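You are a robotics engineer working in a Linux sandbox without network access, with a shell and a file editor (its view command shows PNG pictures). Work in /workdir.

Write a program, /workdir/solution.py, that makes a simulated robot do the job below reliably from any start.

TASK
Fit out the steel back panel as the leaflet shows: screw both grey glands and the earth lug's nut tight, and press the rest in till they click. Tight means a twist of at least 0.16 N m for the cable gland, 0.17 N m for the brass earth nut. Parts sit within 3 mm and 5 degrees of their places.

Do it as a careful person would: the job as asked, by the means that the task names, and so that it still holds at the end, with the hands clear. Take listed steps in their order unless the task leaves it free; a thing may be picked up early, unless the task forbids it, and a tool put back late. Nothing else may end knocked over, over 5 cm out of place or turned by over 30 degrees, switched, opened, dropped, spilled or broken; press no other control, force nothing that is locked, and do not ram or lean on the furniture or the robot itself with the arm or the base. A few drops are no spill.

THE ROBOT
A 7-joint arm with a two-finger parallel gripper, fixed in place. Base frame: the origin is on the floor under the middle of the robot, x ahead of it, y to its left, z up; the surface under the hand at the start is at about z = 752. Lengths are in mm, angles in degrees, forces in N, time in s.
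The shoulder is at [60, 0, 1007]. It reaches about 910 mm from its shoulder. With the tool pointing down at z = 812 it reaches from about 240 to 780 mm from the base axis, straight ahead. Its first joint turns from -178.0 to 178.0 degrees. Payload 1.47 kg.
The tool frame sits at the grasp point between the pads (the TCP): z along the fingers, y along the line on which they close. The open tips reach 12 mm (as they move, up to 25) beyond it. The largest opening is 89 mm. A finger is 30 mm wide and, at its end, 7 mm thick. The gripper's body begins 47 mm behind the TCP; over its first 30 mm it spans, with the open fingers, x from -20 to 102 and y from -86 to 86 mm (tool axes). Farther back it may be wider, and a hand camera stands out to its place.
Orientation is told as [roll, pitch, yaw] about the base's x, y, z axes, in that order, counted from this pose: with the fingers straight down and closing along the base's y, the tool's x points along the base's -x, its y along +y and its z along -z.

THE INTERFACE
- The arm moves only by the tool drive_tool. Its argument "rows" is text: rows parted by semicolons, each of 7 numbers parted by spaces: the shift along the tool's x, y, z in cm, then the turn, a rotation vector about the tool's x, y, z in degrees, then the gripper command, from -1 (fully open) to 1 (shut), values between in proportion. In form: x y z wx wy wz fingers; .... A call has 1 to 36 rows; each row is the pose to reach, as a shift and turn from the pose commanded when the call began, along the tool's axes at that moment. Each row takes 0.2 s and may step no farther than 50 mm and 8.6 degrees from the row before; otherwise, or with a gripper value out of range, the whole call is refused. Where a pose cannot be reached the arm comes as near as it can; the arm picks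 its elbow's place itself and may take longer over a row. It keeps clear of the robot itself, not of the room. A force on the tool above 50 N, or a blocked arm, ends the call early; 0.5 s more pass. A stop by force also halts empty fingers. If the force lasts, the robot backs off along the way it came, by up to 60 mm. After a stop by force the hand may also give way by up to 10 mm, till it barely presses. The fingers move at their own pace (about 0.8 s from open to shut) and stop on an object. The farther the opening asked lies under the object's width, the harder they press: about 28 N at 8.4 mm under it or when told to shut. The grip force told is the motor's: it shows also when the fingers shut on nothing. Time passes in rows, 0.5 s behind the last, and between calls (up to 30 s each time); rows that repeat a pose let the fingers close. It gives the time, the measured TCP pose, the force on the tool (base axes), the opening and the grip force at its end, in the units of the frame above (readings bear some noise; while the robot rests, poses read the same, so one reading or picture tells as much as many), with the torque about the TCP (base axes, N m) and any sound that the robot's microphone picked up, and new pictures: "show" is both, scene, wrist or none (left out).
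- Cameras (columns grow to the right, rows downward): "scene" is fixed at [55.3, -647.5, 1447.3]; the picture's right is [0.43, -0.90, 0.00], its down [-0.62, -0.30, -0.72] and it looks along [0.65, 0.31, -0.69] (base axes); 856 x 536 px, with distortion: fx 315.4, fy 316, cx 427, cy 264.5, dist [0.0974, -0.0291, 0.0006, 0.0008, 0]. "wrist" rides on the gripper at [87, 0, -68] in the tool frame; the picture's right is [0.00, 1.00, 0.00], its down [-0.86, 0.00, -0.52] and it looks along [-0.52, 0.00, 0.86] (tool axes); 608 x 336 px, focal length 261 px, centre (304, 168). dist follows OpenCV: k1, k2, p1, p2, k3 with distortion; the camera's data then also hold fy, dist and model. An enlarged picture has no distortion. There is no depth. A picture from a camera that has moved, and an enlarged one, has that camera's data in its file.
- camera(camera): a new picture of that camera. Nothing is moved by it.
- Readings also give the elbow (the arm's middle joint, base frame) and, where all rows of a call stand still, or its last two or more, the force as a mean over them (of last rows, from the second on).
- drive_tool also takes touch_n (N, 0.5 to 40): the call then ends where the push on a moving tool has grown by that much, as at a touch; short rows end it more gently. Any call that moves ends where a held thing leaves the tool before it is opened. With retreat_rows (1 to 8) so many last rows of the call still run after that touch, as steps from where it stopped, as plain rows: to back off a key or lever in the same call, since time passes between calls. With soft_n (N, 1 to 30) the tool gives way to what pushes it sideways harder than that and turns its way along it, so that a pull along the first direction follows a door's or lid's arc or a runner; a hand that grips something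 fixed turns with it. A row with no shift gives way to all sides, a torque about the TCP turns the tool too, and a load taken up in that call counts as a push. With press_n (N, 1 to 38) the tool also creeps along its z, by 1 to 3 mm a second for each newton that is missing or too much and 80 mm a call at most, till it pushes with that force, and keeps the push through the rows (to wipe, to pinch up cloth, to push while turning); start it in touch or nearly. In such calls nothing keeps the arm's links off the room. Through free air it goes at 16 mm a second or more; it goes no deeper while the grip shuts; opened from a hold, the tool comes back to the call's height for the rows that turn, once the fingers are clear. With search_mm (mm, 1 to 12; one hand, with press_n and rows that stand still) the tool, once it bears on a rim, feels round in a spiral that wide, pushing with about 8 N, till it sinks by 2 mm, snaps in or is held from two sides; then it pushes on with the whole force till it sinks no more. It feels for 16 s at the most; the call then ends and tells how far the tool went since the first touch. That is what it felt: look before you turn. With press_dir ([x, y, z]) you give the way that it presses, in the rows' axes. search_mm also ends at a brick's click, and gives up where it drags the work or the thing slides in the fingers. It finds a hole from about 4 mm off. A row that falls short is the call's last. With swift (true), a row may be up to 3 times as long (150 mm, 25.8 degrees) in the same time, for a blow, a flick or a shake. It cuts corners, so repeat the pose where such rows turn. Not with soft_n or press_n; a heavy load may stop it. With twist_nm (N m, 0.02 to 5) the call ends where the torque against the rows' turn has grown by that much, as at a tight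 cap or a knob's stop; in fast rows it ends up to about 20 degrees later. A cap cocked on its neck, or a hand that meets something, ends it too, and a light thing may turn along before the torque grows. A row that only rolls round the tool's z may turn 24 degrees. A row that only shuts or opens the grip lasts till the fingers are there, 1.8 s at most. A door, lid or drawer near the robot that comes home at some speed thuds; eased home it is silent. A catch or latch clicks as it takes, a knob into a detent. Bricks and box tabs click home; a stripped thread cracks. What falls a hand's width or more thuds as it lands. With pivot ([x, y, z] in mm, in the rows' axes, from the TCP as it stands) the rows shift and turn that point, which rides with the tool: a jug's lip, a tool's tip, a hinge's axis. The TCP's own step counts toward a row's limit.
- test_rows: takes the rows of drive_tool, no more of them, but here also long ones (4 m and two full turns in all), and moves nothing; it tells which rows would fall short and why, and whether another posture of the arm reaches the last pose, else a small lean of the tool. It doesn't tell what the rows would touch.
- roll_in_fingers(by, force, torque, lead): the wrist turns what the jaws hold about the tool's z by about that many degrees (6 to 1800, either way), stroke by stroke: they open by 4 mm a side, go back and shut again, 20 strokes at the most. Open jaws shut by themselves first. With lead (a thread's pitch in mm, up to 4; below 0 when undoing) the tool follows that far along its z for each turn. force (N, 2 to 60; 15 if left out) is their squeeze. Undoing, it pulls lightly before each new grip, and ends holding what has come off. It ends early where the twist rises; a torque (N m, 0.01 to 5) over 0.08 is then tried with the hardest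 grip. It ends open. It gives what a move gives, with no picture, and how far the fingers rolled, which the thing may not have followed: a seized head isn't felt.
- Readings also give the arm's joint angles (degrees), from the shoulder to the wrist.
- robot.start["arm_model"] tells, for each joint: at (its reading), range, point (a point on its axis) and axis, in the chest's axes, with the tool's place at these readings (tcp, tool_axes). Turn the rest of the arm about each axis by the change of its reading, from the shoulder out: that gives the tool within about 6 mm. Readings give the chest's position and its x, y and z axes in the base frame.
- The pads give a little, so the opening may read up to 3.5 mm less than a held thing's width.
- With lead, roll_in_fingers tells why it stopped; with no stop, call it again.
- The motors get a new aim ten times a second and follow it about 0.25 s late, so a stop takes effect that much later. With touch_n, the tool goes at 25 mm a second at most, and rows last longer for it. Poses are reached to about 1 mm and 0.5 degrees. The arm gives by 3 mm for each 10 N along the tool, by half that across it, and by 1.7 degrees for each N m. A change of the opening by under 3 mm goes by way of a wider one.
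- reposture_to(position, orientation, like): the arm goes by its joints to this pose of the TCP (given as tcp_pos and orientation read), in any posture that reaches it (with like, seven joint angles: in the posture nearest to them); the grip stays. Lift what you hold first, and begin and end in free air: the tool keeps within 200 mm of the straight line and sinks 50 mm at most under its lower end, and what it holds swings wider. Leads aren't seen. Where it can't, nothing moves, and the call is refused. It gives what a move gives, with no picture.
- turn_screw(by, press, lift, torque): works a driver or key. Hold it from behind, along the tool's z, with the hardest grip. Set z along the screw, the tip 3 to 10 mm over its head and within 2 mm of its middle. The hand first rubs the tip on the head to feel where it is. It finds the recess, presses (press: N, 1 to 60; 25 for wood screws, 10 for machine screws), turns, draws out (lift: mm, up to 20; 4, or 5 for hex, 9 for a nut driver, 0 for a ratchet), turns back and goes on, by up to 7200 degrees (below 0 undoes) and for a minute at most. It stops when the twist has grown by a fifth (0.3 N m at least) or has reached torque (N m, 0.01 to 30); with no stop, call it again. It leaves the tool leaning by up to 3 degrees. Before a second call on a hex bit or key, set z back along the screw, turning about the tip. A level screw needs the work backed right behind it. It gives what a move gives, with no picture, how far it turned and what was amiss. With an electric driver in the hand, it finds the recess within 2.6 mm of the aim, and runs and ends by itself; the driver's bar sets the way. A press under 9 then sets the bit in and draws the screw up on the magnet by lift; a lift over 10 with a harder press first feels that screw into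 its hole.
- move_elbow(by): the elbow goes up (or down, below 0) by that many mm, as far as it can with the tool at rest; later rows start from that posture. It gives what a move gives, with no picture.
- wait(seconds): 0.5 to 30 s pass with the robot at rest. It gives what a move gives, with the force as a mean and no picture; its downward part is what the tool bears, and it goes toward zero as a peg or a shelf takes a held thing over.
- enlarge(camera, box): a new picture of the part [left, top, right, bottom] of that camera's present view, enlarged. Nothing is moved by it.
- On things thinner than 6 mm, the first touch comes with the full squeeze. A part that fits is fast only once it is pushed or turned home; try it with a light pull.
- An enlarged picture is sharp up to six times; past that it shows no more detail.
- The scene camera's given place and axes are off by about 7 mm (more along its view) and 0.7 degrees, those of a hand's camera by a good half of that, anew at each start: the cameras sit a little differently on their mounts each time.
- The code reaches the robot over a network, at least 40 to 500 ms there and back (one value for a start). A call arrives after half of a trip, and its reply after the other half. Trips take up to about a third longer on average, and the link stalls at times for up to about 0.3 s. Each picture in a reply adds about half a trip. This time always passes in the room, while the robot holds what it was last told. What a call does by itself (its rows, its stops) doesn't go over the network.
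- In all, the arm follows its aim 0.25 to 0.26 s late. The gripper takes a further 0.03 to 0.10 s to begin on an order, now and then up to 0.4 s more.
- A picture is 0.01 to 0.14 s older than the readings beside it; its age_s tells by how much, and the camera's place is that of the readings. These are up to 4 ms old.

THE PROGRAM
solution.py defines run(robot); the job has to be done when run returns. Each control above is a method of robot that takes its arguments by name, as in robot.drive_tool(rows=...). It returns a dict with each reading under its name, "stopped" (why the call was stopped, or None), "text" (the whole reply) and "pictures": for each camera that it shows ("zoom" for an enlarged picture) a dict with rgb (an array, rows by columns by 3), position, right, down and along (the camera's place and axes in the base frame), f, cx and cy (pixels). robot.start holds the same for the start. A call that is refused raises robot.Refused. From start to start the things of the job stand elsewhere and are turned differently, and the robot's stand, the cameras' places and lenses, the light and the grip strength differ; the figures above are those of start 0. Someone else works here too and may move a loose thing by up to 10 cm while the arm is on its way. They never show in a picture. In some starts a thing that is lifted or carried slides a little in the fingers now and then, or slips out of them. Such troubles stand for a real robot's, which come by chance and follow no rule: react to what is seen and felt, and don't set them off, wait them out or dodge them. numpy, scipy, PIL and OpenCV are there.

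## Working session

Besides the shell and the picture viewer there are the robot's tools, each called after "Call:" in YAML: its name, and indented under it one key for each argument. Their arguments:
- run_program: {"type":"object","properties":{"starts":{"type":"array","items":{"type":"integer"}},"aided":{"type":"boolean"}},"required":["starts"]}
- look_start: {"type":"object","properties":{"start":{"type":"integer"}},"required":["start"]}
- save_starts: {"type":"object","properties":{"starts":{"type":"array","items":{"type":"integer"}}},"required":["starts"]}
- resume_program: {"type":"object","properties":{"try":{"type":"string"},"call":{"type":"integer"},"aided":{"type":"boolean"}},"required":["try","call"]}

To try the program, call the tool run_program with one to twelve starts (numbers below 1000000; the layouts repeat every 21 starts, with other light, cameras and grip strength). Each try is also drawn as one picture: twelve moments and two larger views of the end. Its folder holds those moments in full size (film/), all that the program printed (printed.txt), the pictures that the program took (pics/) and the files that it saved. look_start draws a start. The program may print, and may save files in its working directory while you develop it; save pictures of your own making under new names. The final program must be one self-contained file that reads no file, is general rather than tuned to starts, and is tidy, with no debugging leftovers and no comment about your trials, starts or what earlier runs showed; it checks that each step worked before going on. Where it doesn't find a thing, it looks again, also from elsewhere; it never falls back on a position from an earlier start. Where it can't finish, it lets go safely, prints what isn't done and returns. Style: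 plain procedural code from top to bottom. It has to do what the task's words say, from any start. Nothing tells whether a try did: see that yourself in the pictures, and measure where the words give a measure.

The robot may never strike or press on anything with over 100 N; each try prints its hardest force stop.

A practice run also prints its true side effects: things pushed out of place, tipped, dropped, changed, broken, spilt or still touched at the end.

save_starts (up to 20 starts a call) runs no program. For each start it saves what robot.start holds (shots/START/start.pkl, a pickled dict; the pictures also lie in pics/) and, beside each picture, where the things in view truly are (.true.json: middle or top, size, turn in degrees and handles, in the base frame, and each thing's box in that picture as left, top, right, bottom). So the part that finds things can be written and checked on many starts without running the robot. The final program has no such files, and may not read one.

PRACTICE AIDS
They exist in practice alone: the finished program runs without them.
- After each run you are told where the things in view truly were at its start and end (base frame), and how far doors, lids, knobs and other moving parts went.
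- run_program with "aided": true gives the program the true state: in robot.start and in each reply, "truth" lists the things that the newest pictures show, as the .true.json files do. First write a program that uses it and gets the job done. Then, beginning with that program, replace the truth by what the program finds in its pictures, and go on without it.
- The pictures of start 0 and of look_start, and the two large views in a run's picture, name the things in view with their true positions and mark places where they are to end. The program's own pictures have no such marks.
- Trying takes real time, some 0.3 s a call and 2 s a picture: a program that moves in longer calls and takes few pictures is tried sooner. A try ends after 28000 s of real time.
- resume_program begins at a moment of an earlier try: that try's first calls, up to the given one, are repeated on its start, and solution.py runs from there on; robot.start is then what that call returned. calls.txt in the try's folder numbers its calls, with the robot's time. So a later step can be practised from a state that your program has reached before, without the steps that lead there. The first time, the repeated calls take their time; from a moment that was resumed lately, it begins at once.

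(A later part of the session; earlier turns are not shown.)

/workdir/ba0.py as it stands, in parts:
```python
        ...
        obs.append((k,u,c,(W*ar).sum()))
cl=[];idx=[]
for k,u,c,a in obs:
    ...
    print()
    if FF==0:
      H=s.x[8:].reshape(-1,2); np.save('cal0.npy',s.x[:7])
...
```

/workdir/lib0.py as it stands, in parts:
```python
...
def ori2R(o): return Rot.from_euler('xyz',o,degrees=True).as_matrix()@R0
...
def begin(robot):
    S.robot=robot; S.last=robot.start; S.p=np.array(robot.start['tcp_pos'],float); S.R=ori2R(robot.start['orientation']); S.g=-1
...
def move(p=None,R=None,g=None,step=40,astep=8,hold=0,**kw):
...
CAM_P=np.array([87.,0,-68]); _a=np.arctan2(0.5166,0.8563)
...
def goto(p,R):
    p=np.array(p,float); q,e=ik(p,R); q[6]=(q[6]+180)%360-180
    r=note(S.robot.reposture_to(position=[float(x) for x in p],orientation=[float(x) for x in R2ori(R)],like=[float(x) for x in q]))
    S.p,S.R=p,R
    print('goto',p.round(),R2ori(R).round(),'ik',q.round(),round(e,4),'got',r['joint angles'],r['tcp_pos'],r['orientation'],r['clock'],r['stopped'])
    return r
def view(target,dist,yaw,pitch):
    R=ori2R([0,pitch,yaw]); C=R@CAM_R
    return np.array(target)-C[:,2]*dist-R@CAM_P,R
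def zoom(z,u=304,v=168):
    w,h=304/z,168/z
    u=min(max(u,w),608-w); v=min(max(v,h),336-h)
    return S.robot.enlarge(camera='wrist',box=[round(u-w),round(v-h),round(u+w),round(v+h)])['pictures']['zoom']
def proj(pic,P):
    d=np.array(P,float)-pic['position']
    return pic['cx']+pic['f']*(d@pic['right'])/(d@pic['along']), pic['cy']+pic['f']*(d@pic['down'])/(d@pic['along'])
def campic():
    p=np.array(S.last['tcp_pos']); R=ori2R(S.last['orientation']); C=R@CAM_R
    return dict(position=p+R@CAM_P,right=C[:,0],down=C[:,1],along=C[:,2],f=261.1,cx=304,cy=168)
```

```bash
cd /workdir; sed -i 's/^cl=\[\];idx=\[\]/obs=[o for o in obs if 380<o[2][0]<600]\ncl=[];idx=[]/' ba0.py; sed -i 's/if FF==0:/if 1:/' ba0.py; python3 ba0.py; python3 - <<'E'
import pickle,numpy as np
from scipy.spatial.transform import Rotation as Rot
D=pickle.load(open('/workdir/runs/005_start0/cal.pkl','rb'))
for tp,to,p in D[::2]:
    R=Rot.from_euler('xyz',to,degrees=True).as_matrix()@np.diag([-1,1,-1])
    print((R.T@(p['position']-tp)).round(2),(R.T@p['right']).round(4),(R.T@p['along']).round(4),p['f'],p['cx'],p['cy'])
E
```

```text
125 14
[-2.91500e+00  8.63000e-01 -2.83800e+00 -2.40000e-02 -2.13000e-01
 -1.52000e-01  7.70015e+02  2.06940e+01] 0.13228950629125524
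0 [ 0.03 -0.  ] [0.03 0.06]; 1 [0.03 0.02] [0.04 0.05]; 2 [-0.03  0.09] [0.04 0.04]; 3 [-0.06  0.15] [0.03 0.02]; 4 [ 0.14 -0.01] [0.09 0.08]; 5 [ 0.14 -0.05] [0.05 0.06]; 6 [ 0.07 -0.02] [0.03 0.04]; 7 [ 0.04 -0.05] [0.03 0.04]; 8 [ 0.18 -0.26] [0.09 0.08]; 9 [ 0.01 -0.09] [0.09 0.12]; 10 [-0.16  0.19] [0.05 0.05]; 11 [-0.05  0.08] [0.03 0.08]; 12 [-0.17 -0.02] [0.05 0.06]; 13 [-0.27 -0.05] [0.07 0.05]; 
[392.47  32.07] 5 area 64.2 dia 9.04
[391.7  367.36] 5 area 66.0 dia 9.16
[413.29  88.08] 9 area 289.1 dia 19.18
[413.11 151.98] 11 area 290.3 dia 19.23
[413.   214.79] 13 area 287.1 dia 19.12
[412.86 264.73] 10 area 288.3 dia 19.16
[412.76 314.57] 9 area 287.3 dia 19.13
[475.23  70.29] 7 area 83.8 dia 10.33
[475.08 125.19] 10 area 82.5 dia 10.25
[474.95 180.05] 14 area 80.1 dia 10.1
[537.04 105.4 ] 10 area 178.6 dia 15.08
[536.88 160.3 ] 10 area 179.0 dia 15.1
[558.26  32.51] 6 area 64.6 dia 9.07
[557.26 367.82] 6 area 66.3 dia 9.19
[-2.91400e+00  8.93000e-01 -2.84300e+00 -2.00000e-02 -2.13000e-01
 -1.48000e-01  7.70037e+02 -8.96000e-01] 0.13219030710719124
0 [ 0.03 -0.01] [0.03 0.06]; 1 [0.02 0.02] [0.04 0.05]; 2 [-0.03  0.09] [0.04 0.04]; 3 [-0.06  0.15] [0.03 0.03]; 4 [ 0.14 -0.01] [0.09 0.08]; 5 [ 0.14 -0.05] [0.05 0.06]; 6 [ 0.07 -0.02] [0.03 0.04]; 7 [ 0.04 -0.05] [0.04 0.04]; 8 [ 0.18 -0.26] [0.09 0.08]; 9 [ 0.01 -0.09] [0.09 0.11]; 10 [-0.16  0.19] [0.05 0.06]; 11 [-0.06  0.09] [0.03 0.07]; 12 [-0.17 -0.02] [0.05 0.05]; 13 [-0.27 -0.05] [0.07 0.05]; 
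[392.36  31.93] 5 area 64.2 dia 9.04
[391.62 367.51] 5 area 66.0 dia 9.16
[413.21  87.99] 9 area 289.1 dia 19.18
[413.04 151.94] 11 area 290.3 dia 19.23
[412.93 214.81] 13 area 287.1 dia 19.12
[412.79 264.79] 10 area 288.3 dia 19.16
[412.69 314.67] 9 area 287.3 dia 19.13
[475.2   70.18] 7 area 83.8 dia 10.33
[475.05 125.13] 10 area 82.5 dia 10.25
[474.93 180.03] 14 area 80.1 dia 10.1
[537.06 105.32] 10 area 178.6 dia 15.08
[536.91 160.26] 10 area 179.0 dia 15.1
[558.3   32.36] 6 area 64.6 dia 9.07
[557.32 367.95] 6 area 66.3 dia 9.19
[ 85.55  -0.22 -67.9 ] [ 1.3e-03  1.0e+00 -2.0e-04] [-5.171e-01  8.000e-04  8.559e-01] 522.1 304.0 284.0
[ 86.58  -0.55 -67.79] [-1.e-03  1.e+00 -2.e-04] [-5.179e-01 -3.000e-04  8.555e-01] 522.1 186.0 168.0
[ 86.52  -0.63 -67.55] [ 4.0e-04  1.0e+00 -1.7e-03] [-0.5167  0.0016  0.8561] 522.1 180.0 168.0
[ 86.92   0.44 -67.  ] [-0.001   1.      0.0021] [-0.5177 -0.0023  0.8556] 522.1 306.0 50.0
[ 86.66  -0.47 -67.8 ] [ 8.0e-04  1.0e+00 -2.8e-03] [-0.515   0.0028  0.8571] 522.1 304.0 74.0
[ 85.86  -0.59 -67.92] [ 0.0019  1.     -0.0014] [-0.5169  0.0024  0.8561] 522.1 224.0 302.0
[ 86.75   0.6  -67.71] [-3.e-04  1.e+00  4.e-04] [-5.175e-01 -5.000e-04  8.557e-01] 522.1 446.0 168.0
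```

```bash
cd /workdir
cat > e1.py <<'E'
import pickle
def run(robot):
    begin(robot)
    out=[]
    T=dict(clipT=[613,-109,751],gland=[617,-156,758],lug=[570,-83,767],nut=[470,-112,755],green=[301,-16,754],clip=[315,159,751],grille=[298,337,748],buf=[295,516,750],grom=[456,647,752],bufT=[574,610,750],gromT=[614,308,755],stud=[475,358,776],gromB=[472,421,764])
    for grp,c in ((['clipT','gland','lug','nut'],[560,-115,760]),(['green','clip'],[310,70,750]),(['grille','stud','gromB','gromT'],[440,340,760]),(['buf','grom','bufT'],[440,590,750])):
      az=np.degrees(np.arctan2(c[1],c[0]-60))
      for yaw,pitch,d in ((az+180,31,300),(az+90,-15,300),(az+270,-15,300)):
        try: goto(*view(c,d,yaw,pitch))
        except robot.Refused as e: print('refused',e); continue
        for n in grp:
            pic=zoom(6 if n!='grille' else 4,*proj(campic(),T[n])); out.append((n,pic))
    pickle.dump(out,open('parts.pkl','wb'))
E
cat lib0.py e1.py > solution.py; cat > last.sh <<'E'
ls -d /workdir/runs/* | tail -${1:-1}
E
```

```text
(no output)
```

Call:
run_program:
  starts: [0]
  aided: true

```text
start 0: the program ran to its end; ended at 55 s after 45 calls; force stops 0; side effects: none; picture: runs/006_start0/film.png
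truly, at the start (base frame, mm): earth lug middle [570.0, -83.0, 767.0], turned -90.0 degrees; rubber buffer middle [574.0, 610.0, 750.0], turned -172.0 degrees; rubber buffer middle [295.0, 516.0, 750.0], turned -77.0 degrees; rubber buffer middle [656.0, 485.0, 750.0], turned 167.0 degrees; rubber buffer middle [298.0, 567.0, 750.0], turned 2.0 degrees; stepped grommet middle [614.0, 308.0, 755.0], turned -106.0 degrees; stepped grommet middle [456.0, 647.0, 752.0], turned 127.0 degrees; stepped grommet middle [472.0, 421.0, 764.0], turned -169.0 degrees; cable clip middle [315.0, 159.0, 751.0], turned 51.0 degrees; cable clip middle [316.0, -185.0, 751.0], turned 45.0 degrees; cable clip middle [613.0, -109.0, 751.0], turned -1.0 degrees; vent grille middle [298.0, 337.0, 748.0], turned -64.0 degrees; green signal lamp middle [301.0, -16.0, 754.0], turned -25.0 degrees; red signal lamp middle [611.0, 97.0, 754.0], turned -141.0 degrees; cable gland middle [617.0, -156.0, 758.0], turned -99.0 degrees; cable gland middle [769.0, -112.0, 758.0], turned -24.0 degrees
truly, at the end (base frame, mm): earth lug middle [570.0, -83.0, 767.0], turned -90.0 degrees; rubber buffer middle [574.0, 610.0, 750.0], turned -172.0 degrees; rubber buffer middle [295.0, 516.0, 750.0], turned -77.0 degrees; rubber buffer middle [656.0, 485.0, 750.0], turned 167.0 degrees; rubber buffer middle [298.0, 567.0, 750.0], turned 2.0 degrees; stepped grommet middle [614.0, 308.0, 755.0], turned -106.0 degrees; stepped grommet middle [456.0, 647.0, 752.0], turned 127.0 degrees; stepped grommet middle [472.0, 421.0, 764.0], turned -169.0 degrees; cable clip middle [315.0, 159.0, 751.0], turned 51.0 degrees; cable clip middle [316.0, -185.0, 751.0], turned 45.0 degrees; cable clip middle [613.0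, -109.0, 751.0], turned -1.0 degrees; vent grille middle [298.0, 337.0, 748.0], turned -64.0 degrees; green signal lamp middle [301.0, -16.0, 754.0], turned -25.0 degrees; red signal lamp middle [611.0, 97.0, 754.0], turned -141.0 degrees; cable gland middle [617.0, -156.0, 758.0], turned -99.0 degrees; cable gland middle [769.0, -112.0, 758.0], turned -24.0 degrees
goto [ 522. -106.  957.] [  0.  31. 167.] ik [-13. -15.   0. 147.  -0.  16.   0.] 0.0 got [-12.0, -14.6, -1.0, 147.3, -0.6, 16.2, 0.5] [521.6, -106.4, 957.1] [-0.1, 31.1, 166.9] 3.6 None
goto [ 534. -227.  925.] [  0. -15.  77.] ik [-31.  16.   0. 103.  16.  66.  65.] 0.0 got [-29.9, 16.2, -1.5, 103.4, 16.0, 66.1, 64.2] [534.6, -226.7, 925.4] [0.0, -15.0, 77.1] 8.9 None
goto [586.  -3. 925.] [   0.  -15. -103.] ik [  5.  16.  -0. 103. -16.  66. -65.] 0.0 got [3.6, 16.3, 2.0, 103.3, -16.2, 66.3, -64.4] [585.6, -3.3, 924.7] [-0.2, -15.1, -102.7] 15.4 None
goto [272.  59. 947.] [   0.   31. -164.] ik [  16. -104.    0.  185.   -0.   68.    0.] 0.0 got [54.1, -112.6, -28.8, 180.9, -47.4, 87.1, 35.9] [272.2, 60.0, 947.3] [-0.1, 30.8, -164.5] 21.9 None
goto [341. -40. 915.] [ -0. -15. 106.] ik [-17. -27.  -0. 151.  14.  65.  50.] 0.0 got [-17.3, -27.0, -0.3, 150.8, 13.7, 65.3, 50.4] [341.3, -40.6, 915.0] [0.1, -15.1, 105.3] 26.0 None
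goto [279. 180. 915.] [  0. -15. -74.] ik [ 49. -27.   0. 151. -14.  65. -50.] 0.0 got [47.8, -27.3, 0.9, 151.0, -13.2, 65.1, -50.7] [278.6, 180.6, 914.7] [-0.1, -14.9, -74.2] 30.6 None
goto [411. 314. 957.] [   0.   31. -138.] ik [ 42. -15.   0. 148.  -0.  17.   0.] 0.0 got [38.2, -15.3, 3.8, 147.7, 2.3, 16.7, -1.7] [410.7, 313.6, 956.9] [0.2, 30.9, -138.0] 34.2 None
goto [516. 255. 925.] [  0. -15. 132.] ik [ 23.  16.   0. 104.  16.  66.  64.] 0.0 got [25.1, 15.8, -1.9, 104.0, 16.1, 66.1, 64.1] [516.4, 254.5, 924.5] [0.2, -15.1, 131.8] 39.6 None
goto [364. 425. 925.] [  0. -15. -48.] ik [ 60.  16.  -0. 104. -16.  66. -64.] 0.0 got [57.5, 15.7, 3.0, 104.2, -16.5, 65.9, -64.1] [363.4, 425.6, 924.7] [0.0, -15.0, -47.9] 46.0 None
goto [419. 557. 947.] [   0.   31. -123.] ik [ 57.  20.  -0. 107.  -0.  22.   0.] 0.0 got [56.2, 20.3, 1.1, 106.6, -0.8, 22.5, 0.5] [419.0, 557.1, 946.3] [0.0, 30.6, -122.7] 51.3 None
refused it found no way there; nothing moved
refused it found no way there; nothing moved
```

```bash
cd /workdir; python3 - <<'E'
import pickle,cv2,numpy as np,glob
D=pickle.load(open(sorted(glob.glob('runs/*/parts.pkl'))[-1],'rb'))
names=list(dict.fromkeys(n for n,p in D))
rows=[]
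for n in names:
    r=[p['rgb'][:,136:472,::-1].copy() for m,p in D if m==n]
    while len(r)<3: r.append(np.zeros_like(r[0]))
    r=np.hstack(r); cv2.putText(r,n,(3,15),0,0.6,(0,255,255),1); rows.append(r)
rows.append(np.zeros_like(rows[0]))
cv2.imwrite('viz/a.png',np.hstack([np.vstack(rows[0:4]),np.vstack(rows[4:8])]))
cv2.imwrite('viz/b.png',np.hstack([np.vstack(rows[8:11]),np.vstack(rows[11:14])]))
E
```

```text
(no output)
```

View /workdir/viz/a.png

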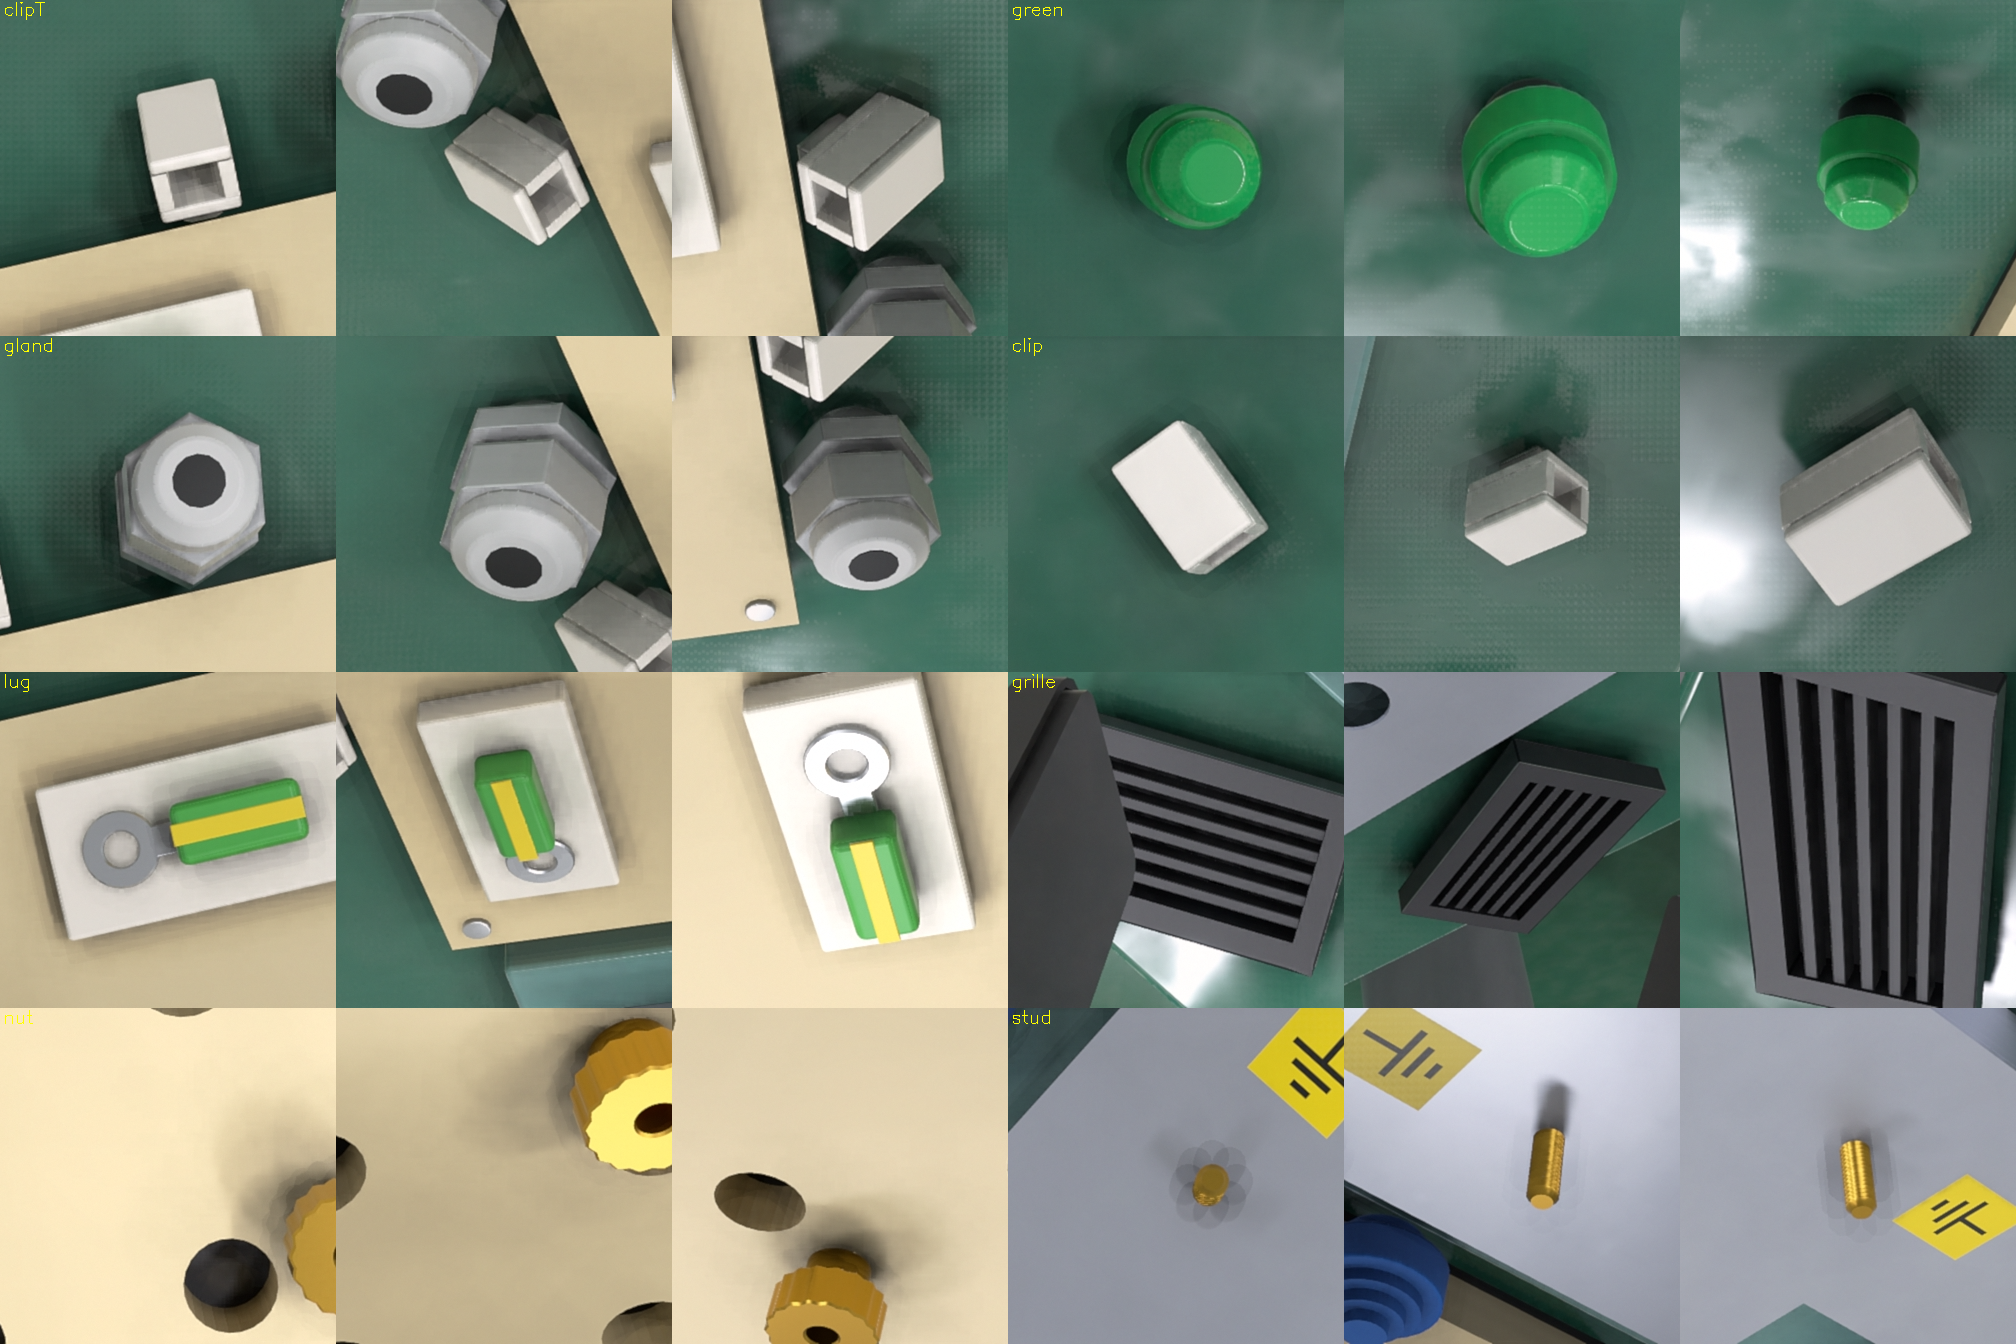

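View /workdir/viz/b.png

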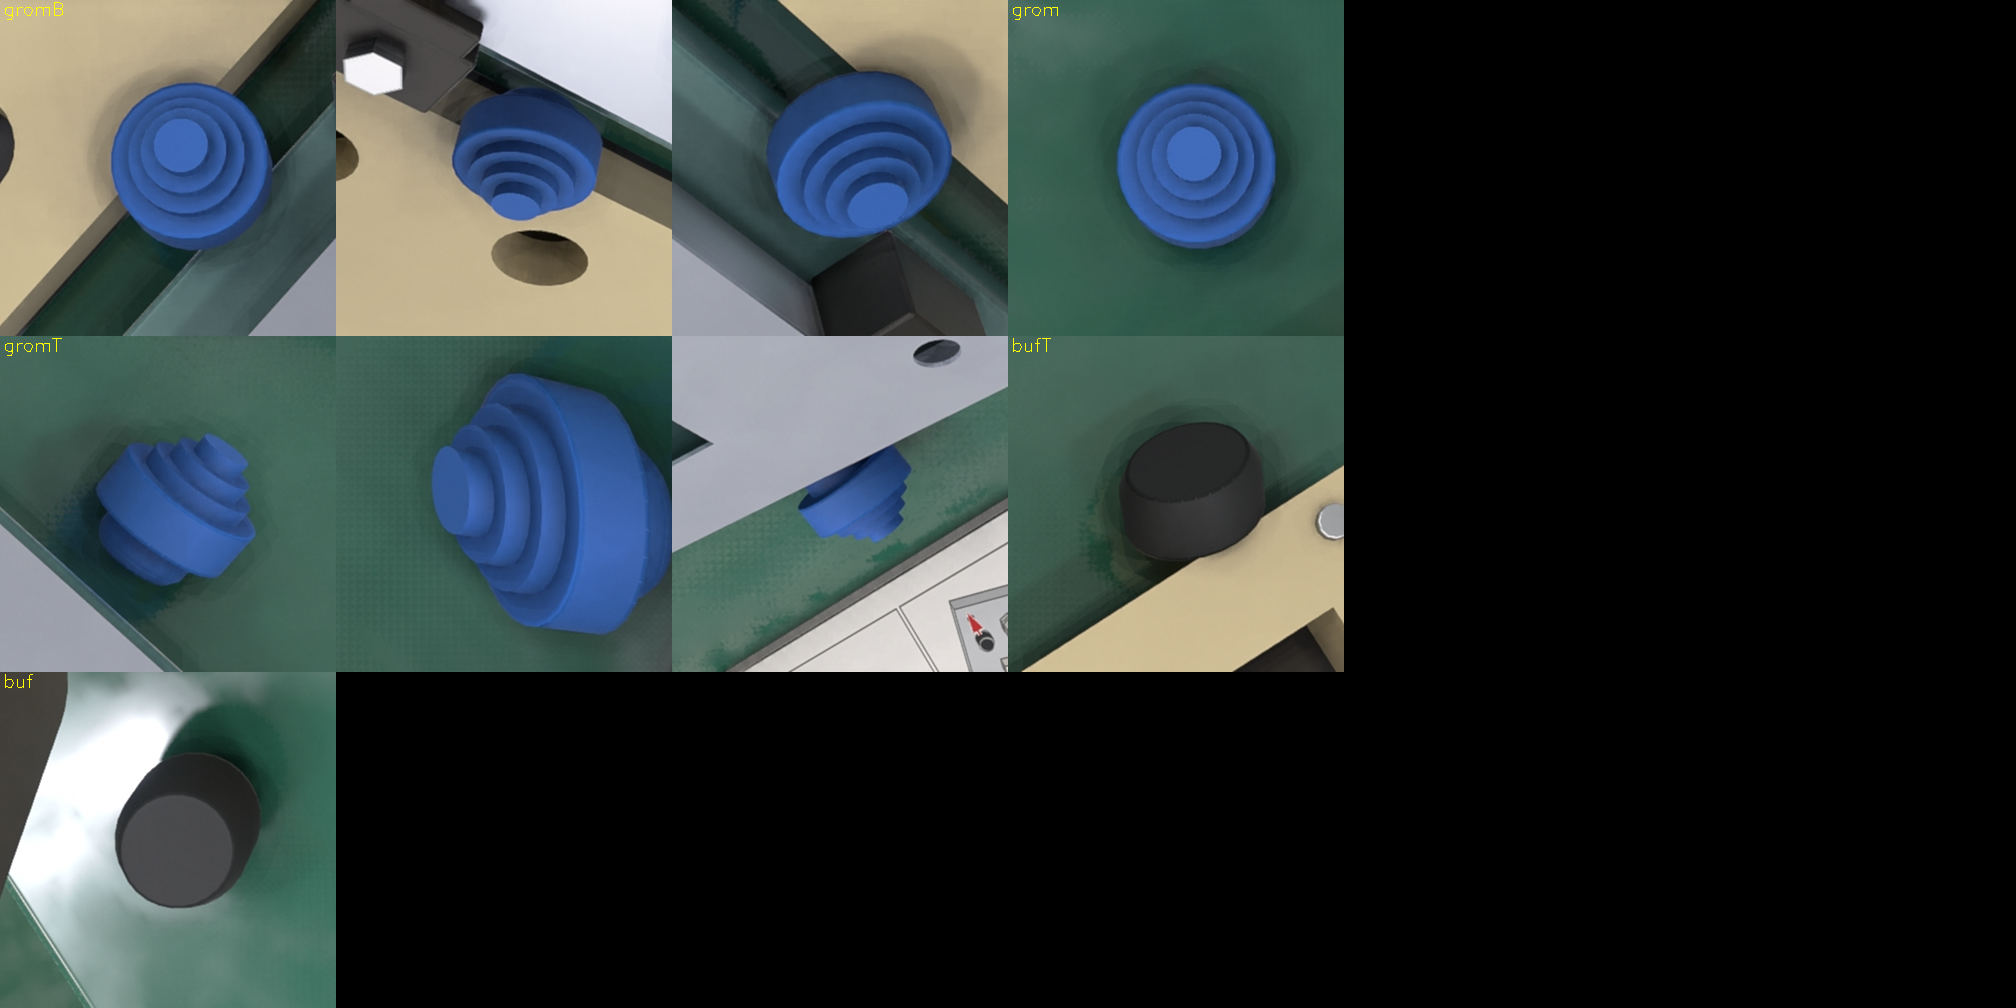

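```bash
cd /workdir; cat >> lib0.py <<'E'
def side(cam,target):
    d=np.array(target,float)-cam; yaw=np.degrees(np.arctan2(d[1],d[0])); el=np.degrees(np.arctan2(-d[2],np.hypot(d[0],d[1])))
    R=ori2R([0,-59+el+8,yaw]); return np.array(cam,float)-R@CAM_P,R
E
cat > e1.py <<'E'
import pickle
def run(robot):
    begin(robot)
    out=[]
    T=dict(clipT=[613,-109,751],gland=[617,-156,758],lug=[570,-83,767],nut=[455,-135,760],green=[301,-16,754],clip=[315,159,751],clip2=[316,-185,751],grille=[298,337,748],buf=[295,516,750],buf2=[298,567,750],grom=[456,647,752],stud=[475,358,776],gromB=[472,421,764],clamp=[515,392,776])
    for grp,cam,t in ((['buf','buf2','grom','grille'],[160,640,775],[330,520,752]),(['grille','clip','stud','clamp'],[190,470,785],[320,300,752]),(['clip2','green','nut','lug','gland'],[260,-400,790],[400,-130,755]),(['clip2','green','nut','lug','gland'],[480,-360,800],[480,-130,755])):
        p,R=side(np.array(cam),t)
        try:
            goto(p+[0,0,170],R); move(p,R,hold=1)
        except robot.Refused as e: print('refused',e); continue
        for n in grp:
            pic=zoom(6 if n!='grille' else 3.5,*proj(campic(),T[n])); out.append((n,T[n],pic))
        move(p+[0,0,200],R)
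    pickle.dump(out,open('parts.pkl','wb'))
E
cat lib0.py e1.py > solution.py
cat > sidev.py <<'E'
import pickle,cv2,numpy as np,sys
from scipy.spatial.transform import Rotation as Rot
def fix(p,x):
    C=np.array([p['right'],p['down'],p['along']]).T
    u,_,vt=np.linalg.svd(C); C=u@vt
    return p['position']+C@x[:3], C@Rot.from_rotvec(x[3:6],degrees=True).as_matrix()
def sideim(p,c,x,hw=22,lo=736,hi=784,s=11,name=''):
    o,C=fix(p,x); c=np.array(c,float); d=c-o; d[2]=0; d/=np.linalg.norm(d); r=np.array([d[1],-d[0],0])
    a,z=np.meshgrid((np.arange(2*hw*s)+.5)/s-hw,hi-(np.arange(int((hi-lo)*s))+.5)/s)
    P=c*[1,1,0]+a[...,None]*r+z[...,None]*[0,0,1]; q=(P-o)@C
    im=cv2.remap(p['rgb'][...,::-1].copy(),(p['cx']-.5+p['f']*q[...,0]/q[...,2]).astype('f'),(p['cy']-.5+p['f']*q[...,1]/q[...,2]).astype('f'),cv2.INTER_CUBIC)
    im=(255*(im/255.)**0.7).astype(np.uint8)
    for aa in range(-hw//5*5,hw,5):
        for zz in range(lo//5*5,hi,5): cv2.circle(im,(int((aa+hw)*s),int((hi-zz)*s)),2 if aa==0 or zz%10==0 and aa%10==0 else 1,(0,255,255),-1)
    for zz in range(lo//5*5,hi,5): cv2.putText(im,str(zz),(0,int((hi-zz)*s)),0,0.4,(0,255,255))
    cv2.putText(im,name+' el%.0f'%np.degrees(np.arctan2(o[2]-c[2],np.linalg.norm((c-o)[:2]))),(60,14),0,0.5,(0,0,255))
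    return im
if __name__=='__main__':
    D=pickle.load(open(sys.argv[1],'rb')); x=np.load('cal0.npy')
    ims=[sideim(p,c,x,name=n,lo=c[2]//5*5-20,hi=c[2]//5*5+25) if n!='grille' else cv2.resize(sideim(p,c,x,55,690,802,5,n),(484,495)) for n,c,p in D]
    for k in range(0,len(ims),12):
        s=ims[k:k+12]
        while len(s)%4: s.append(np.zeros_like(s[0]))
        cv2.imwrite('viz/s%d.png'%(k//12),np.vstack([np.hstack(s[i:i+4]) for i in range(0,len(s),4)]))
E
```

```text
(no output)
```

Call:
run_program:
  starts: [0]
  aided: true

```text
start 0: the program ran to its end; ended at 40 s after 30 calls; force stops 0; side effects: none; picture: runs/007_start0/film.png
truly, at the start (base frame, mm): earth lug middle [570.0, -83.0, 767.0], turned -90.0 degrees; rubber buffer middle [574.0, 610.0, 750.0], turned -172.0 degrees; rubber buffer middle [295.0, 516.0, 750.0], turned -77.0 degrees; rubber buffer middle [656.0, 485.0, 750.0], turned 167.0 degrees; rubber buffer middle [298.0, 567.0, 750.0], turned 2.0 degrees; stepped grommet middle [614.0, 308.0, 755.0], turned -106.0 degrees; stepped grommet middle [456.0, 647.0, 752.0], turned 127.0 degrees; stepped grommet middle [472.0, 421.0, 764.0], turned -169.0 degrees; cable clip middle [315.0, 159.0, 751.0], turned 51.0 degrees; cable clip middle [316.0, -185.0, 751.0], turned 45.0 degrees; cable clip middle [613.0, -109.0, 751.0], turned -1.0 degrees; vent grille middle [298.0, 337.0, 748.0], turned -64.0 degrees; green signal lamp middle [301.0, -16.0, 754.0], turned -25.0 degrees; red signal lamp middle [611.0, 97.0, 754.0], turned -141.0 degrees; cable gland middle [617.0, -156.0, 758.0], turned -99.0 degrees; cable gland middle [769.0, -112.0, 758.0], turned -24.0 degrees
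truly, at the end (base frame, mm): earth lug middle [570.0, -83.0, 767.0], turned -90.0 degrees; rubber buffer middle [574.0, 610.0, 750.0], turned -172.0 degrees; rubber buffer middle [295.0, 516.0, 750.0], turned -77.0 degrees; rubber buffer middle [656.0, 485.0, 750.0], turned 167.0 degrees; rubber buffer middle [298.0, 567.0, 750.0], turned 2.0 degrees; stepped grommet middle [614.0, 308.0, 755.0], turned -106.0 degrees; stepped grommet middle [456.0, 647.0, 752.0], turned 127.0 degrees; stepped grommet middle [472.0, 421.0, 764.0], turned -169.0 degrees; cable clip middle [315.0, 159.0, 751.0], turned 51.0 degrees; cable clip middle [316.0, -185.0, 751.0], turned 45.0 degrees; cable clip middle [613.0, -109.0, 751.0], turned -1.0 degrees; vent grille middle [298.0, 337.0, 748.0], turned -64.0 degrees; green signal lamp middle [301.0, -16.0, 754.0], turned -25.0 degrees; red signal lamp middle [611.0, 97.0, 754.0], turned -141.0 degrees; cable gland middle [617.0, -156.0, 758.0], turned -99.0 degrees; cable gland middle [769.0, -112.0, 758.0], turned -24.0 degrees
goto [250. 577. 958.] [  0. -45. -35.] ik [ 87.  50.  -0.  52. -38. 103. -58.] 0.0 got [86.4, 49.6, 0.9, 52.3, -38.4, 102.7, -58.0] [249.7, 576.7, 958.4] [0.1, -44.8, -35.2] 2.5 None
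goto [257. 383. 963.] [  0. -42. -53.] ik [ 80.  14.   0. 105. -30.  93. -41.] 0.0 got [76.9, 13.4, 3.0, 105.0, -30.5, 92.8, -40.1] [256.8, 382.3, 963.6] [0.3, -42.3, -52.7] 12.3 None
goto [ 311. -303.  972.] [  0. -44.  63.] ik [-70.   7.  -0. 113.  31.  93.  40.] 0.0 got [-65.8, 6.8, -4.1, 112.9, 31.6, 93.3, 39.6] [310.5, -302.6, 972.5] [-0.2, -44.4, 62.8] 23.3 None
goto [ 480. -250.  974.] [ -0. -40.  90.] ik [-45.  25.  -0.  86.  27.  98.  42.] 0.0 got [-45.1, 24.9, 0.6, 86.3, 27.4, 98.1, 42.4] [480.4, -248.6, 973.6] [0.0, -40.0, 89.8] 32.6 None
```

```bash
cd /workdir; python3 sidev.py $(sh last.sh)/parts.pkl; ls viz
```

```text
a.png
b.png
m_scene_0.png
m_scene_12.png
m_scene_18.png
m_scene_6.png
m_wrist_0.png
m_wrist_12.png
s0.png
s1.png
```

View /workdir/viz/s0.png

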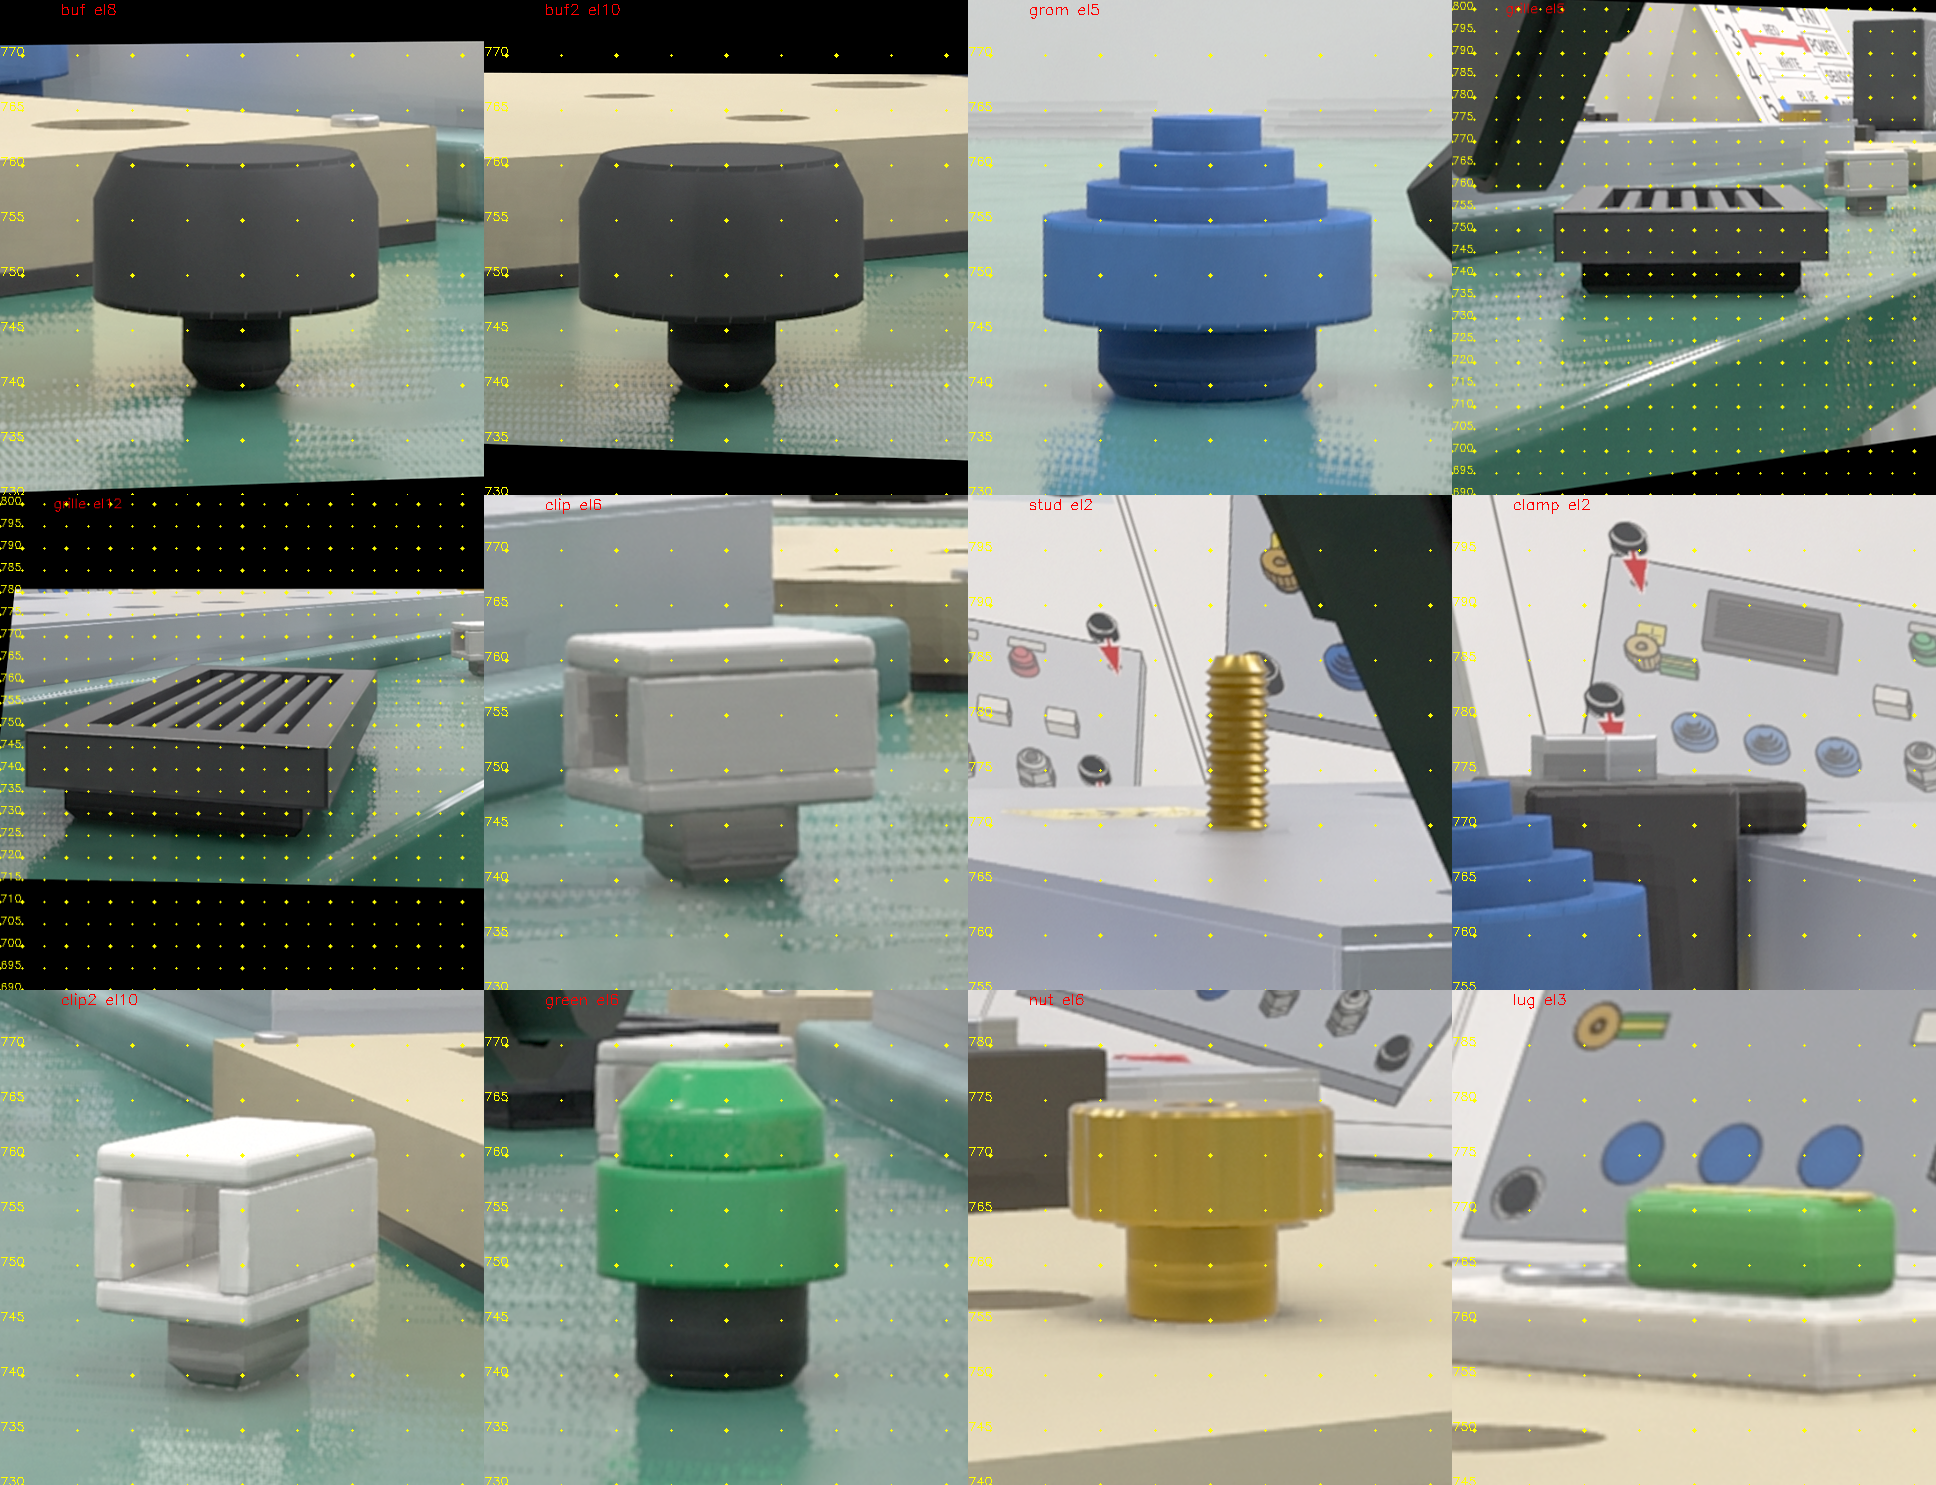

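View /workdir/viz/s1.png

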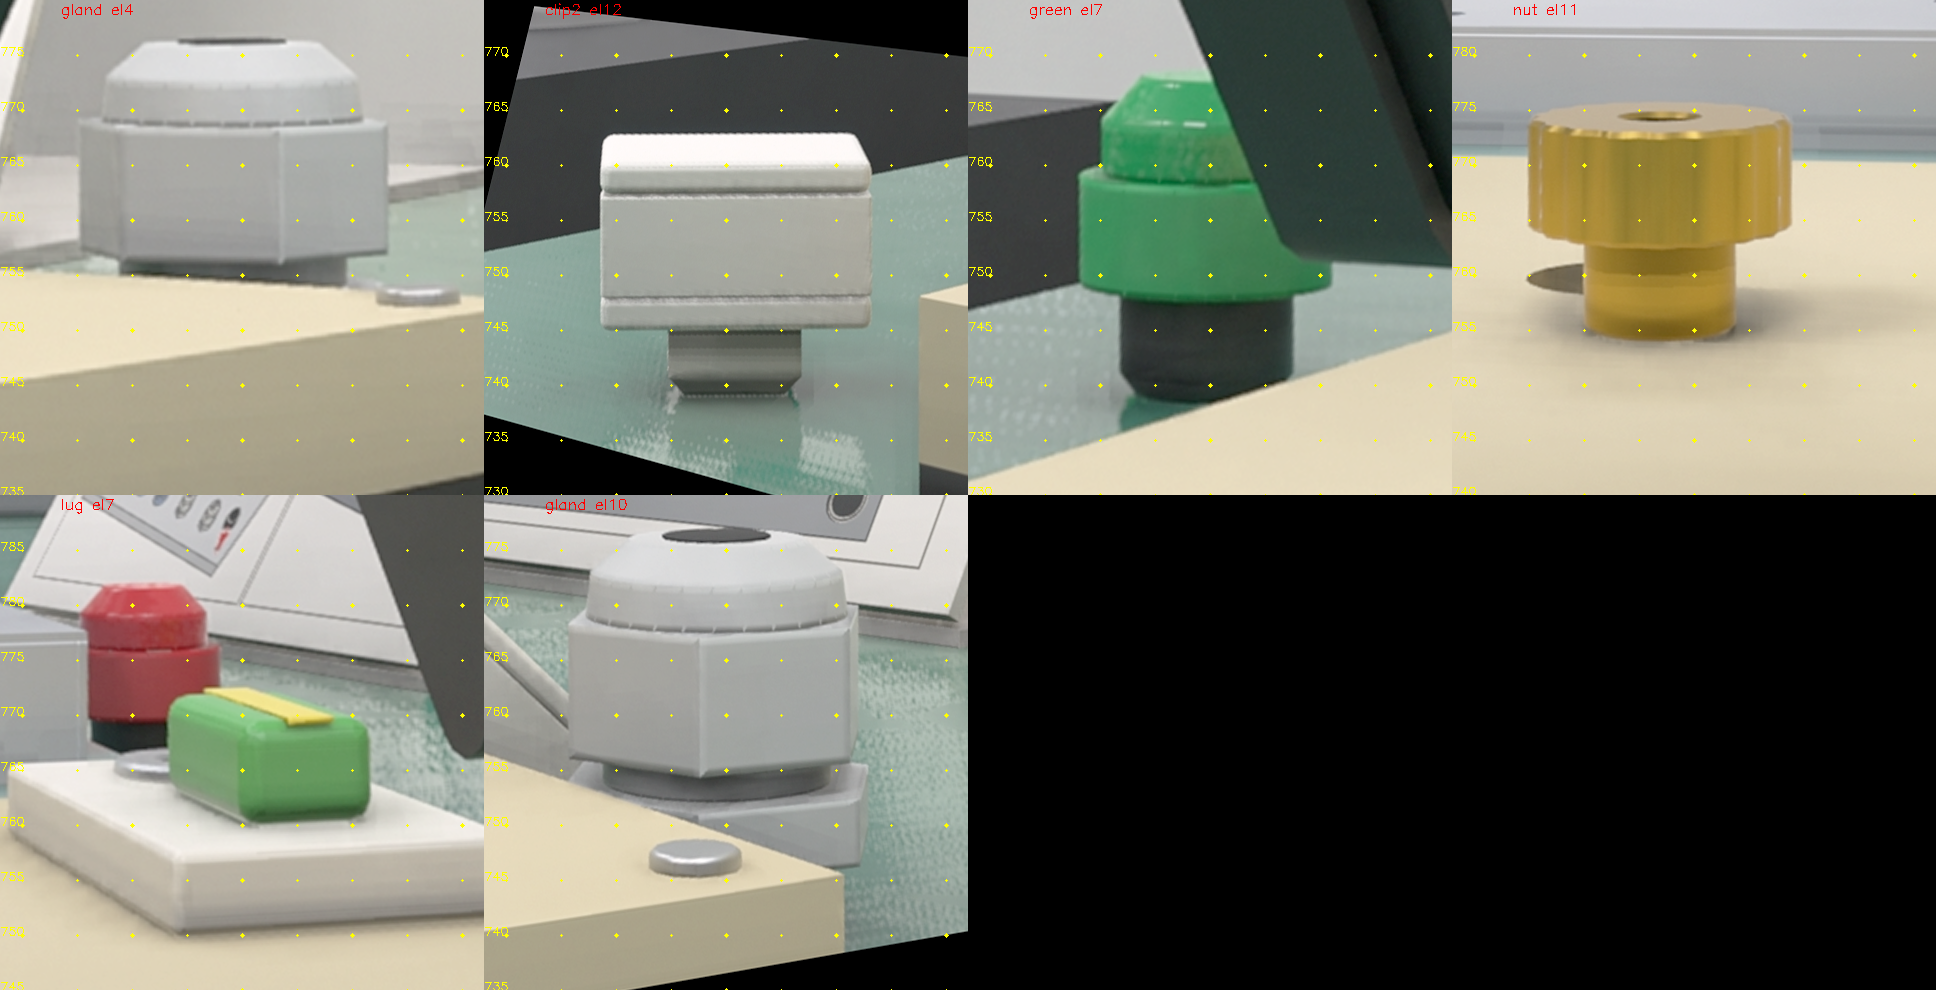

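```bash
cd /workdir
cat > e1.py <<'E'
import pickle
def run(robot):
    begin(robot)
    R=ori2R([0,0,100]); P=np.array([320,70,800.])
    goto(P+[0,0,60],R)
    out=[]
    for g in (-1,-0.5,0,0.3,0.6,1):
        r=move(P,R,g=g,hold=4,show='wrist'); out.append((g,r['opening'],r['pictures']['wrist'],zoom(2,304,250)))
        move(P-[0,0,28])
        r=move(P-[0,0,55],touch_n=3); print(g,r['opening'],r['tcp_pos'],r['ft_force'],r['clock'])
        r=robot.wait(seconds=0.5); print('   ',r['opening'],r['tcp_pos'],r['ft_force'])
    print(r['text'])
    print(move(P,R)['text'])
    for b in ([0,0,856,536],[200,200,320,330]): robot.enlarge(camera='scene',box=b)
    pickle.dump(out,open('fing.pkl','wb'))
E
cat lib0.py e1.py > solution.py
```

```text
(no output)
```

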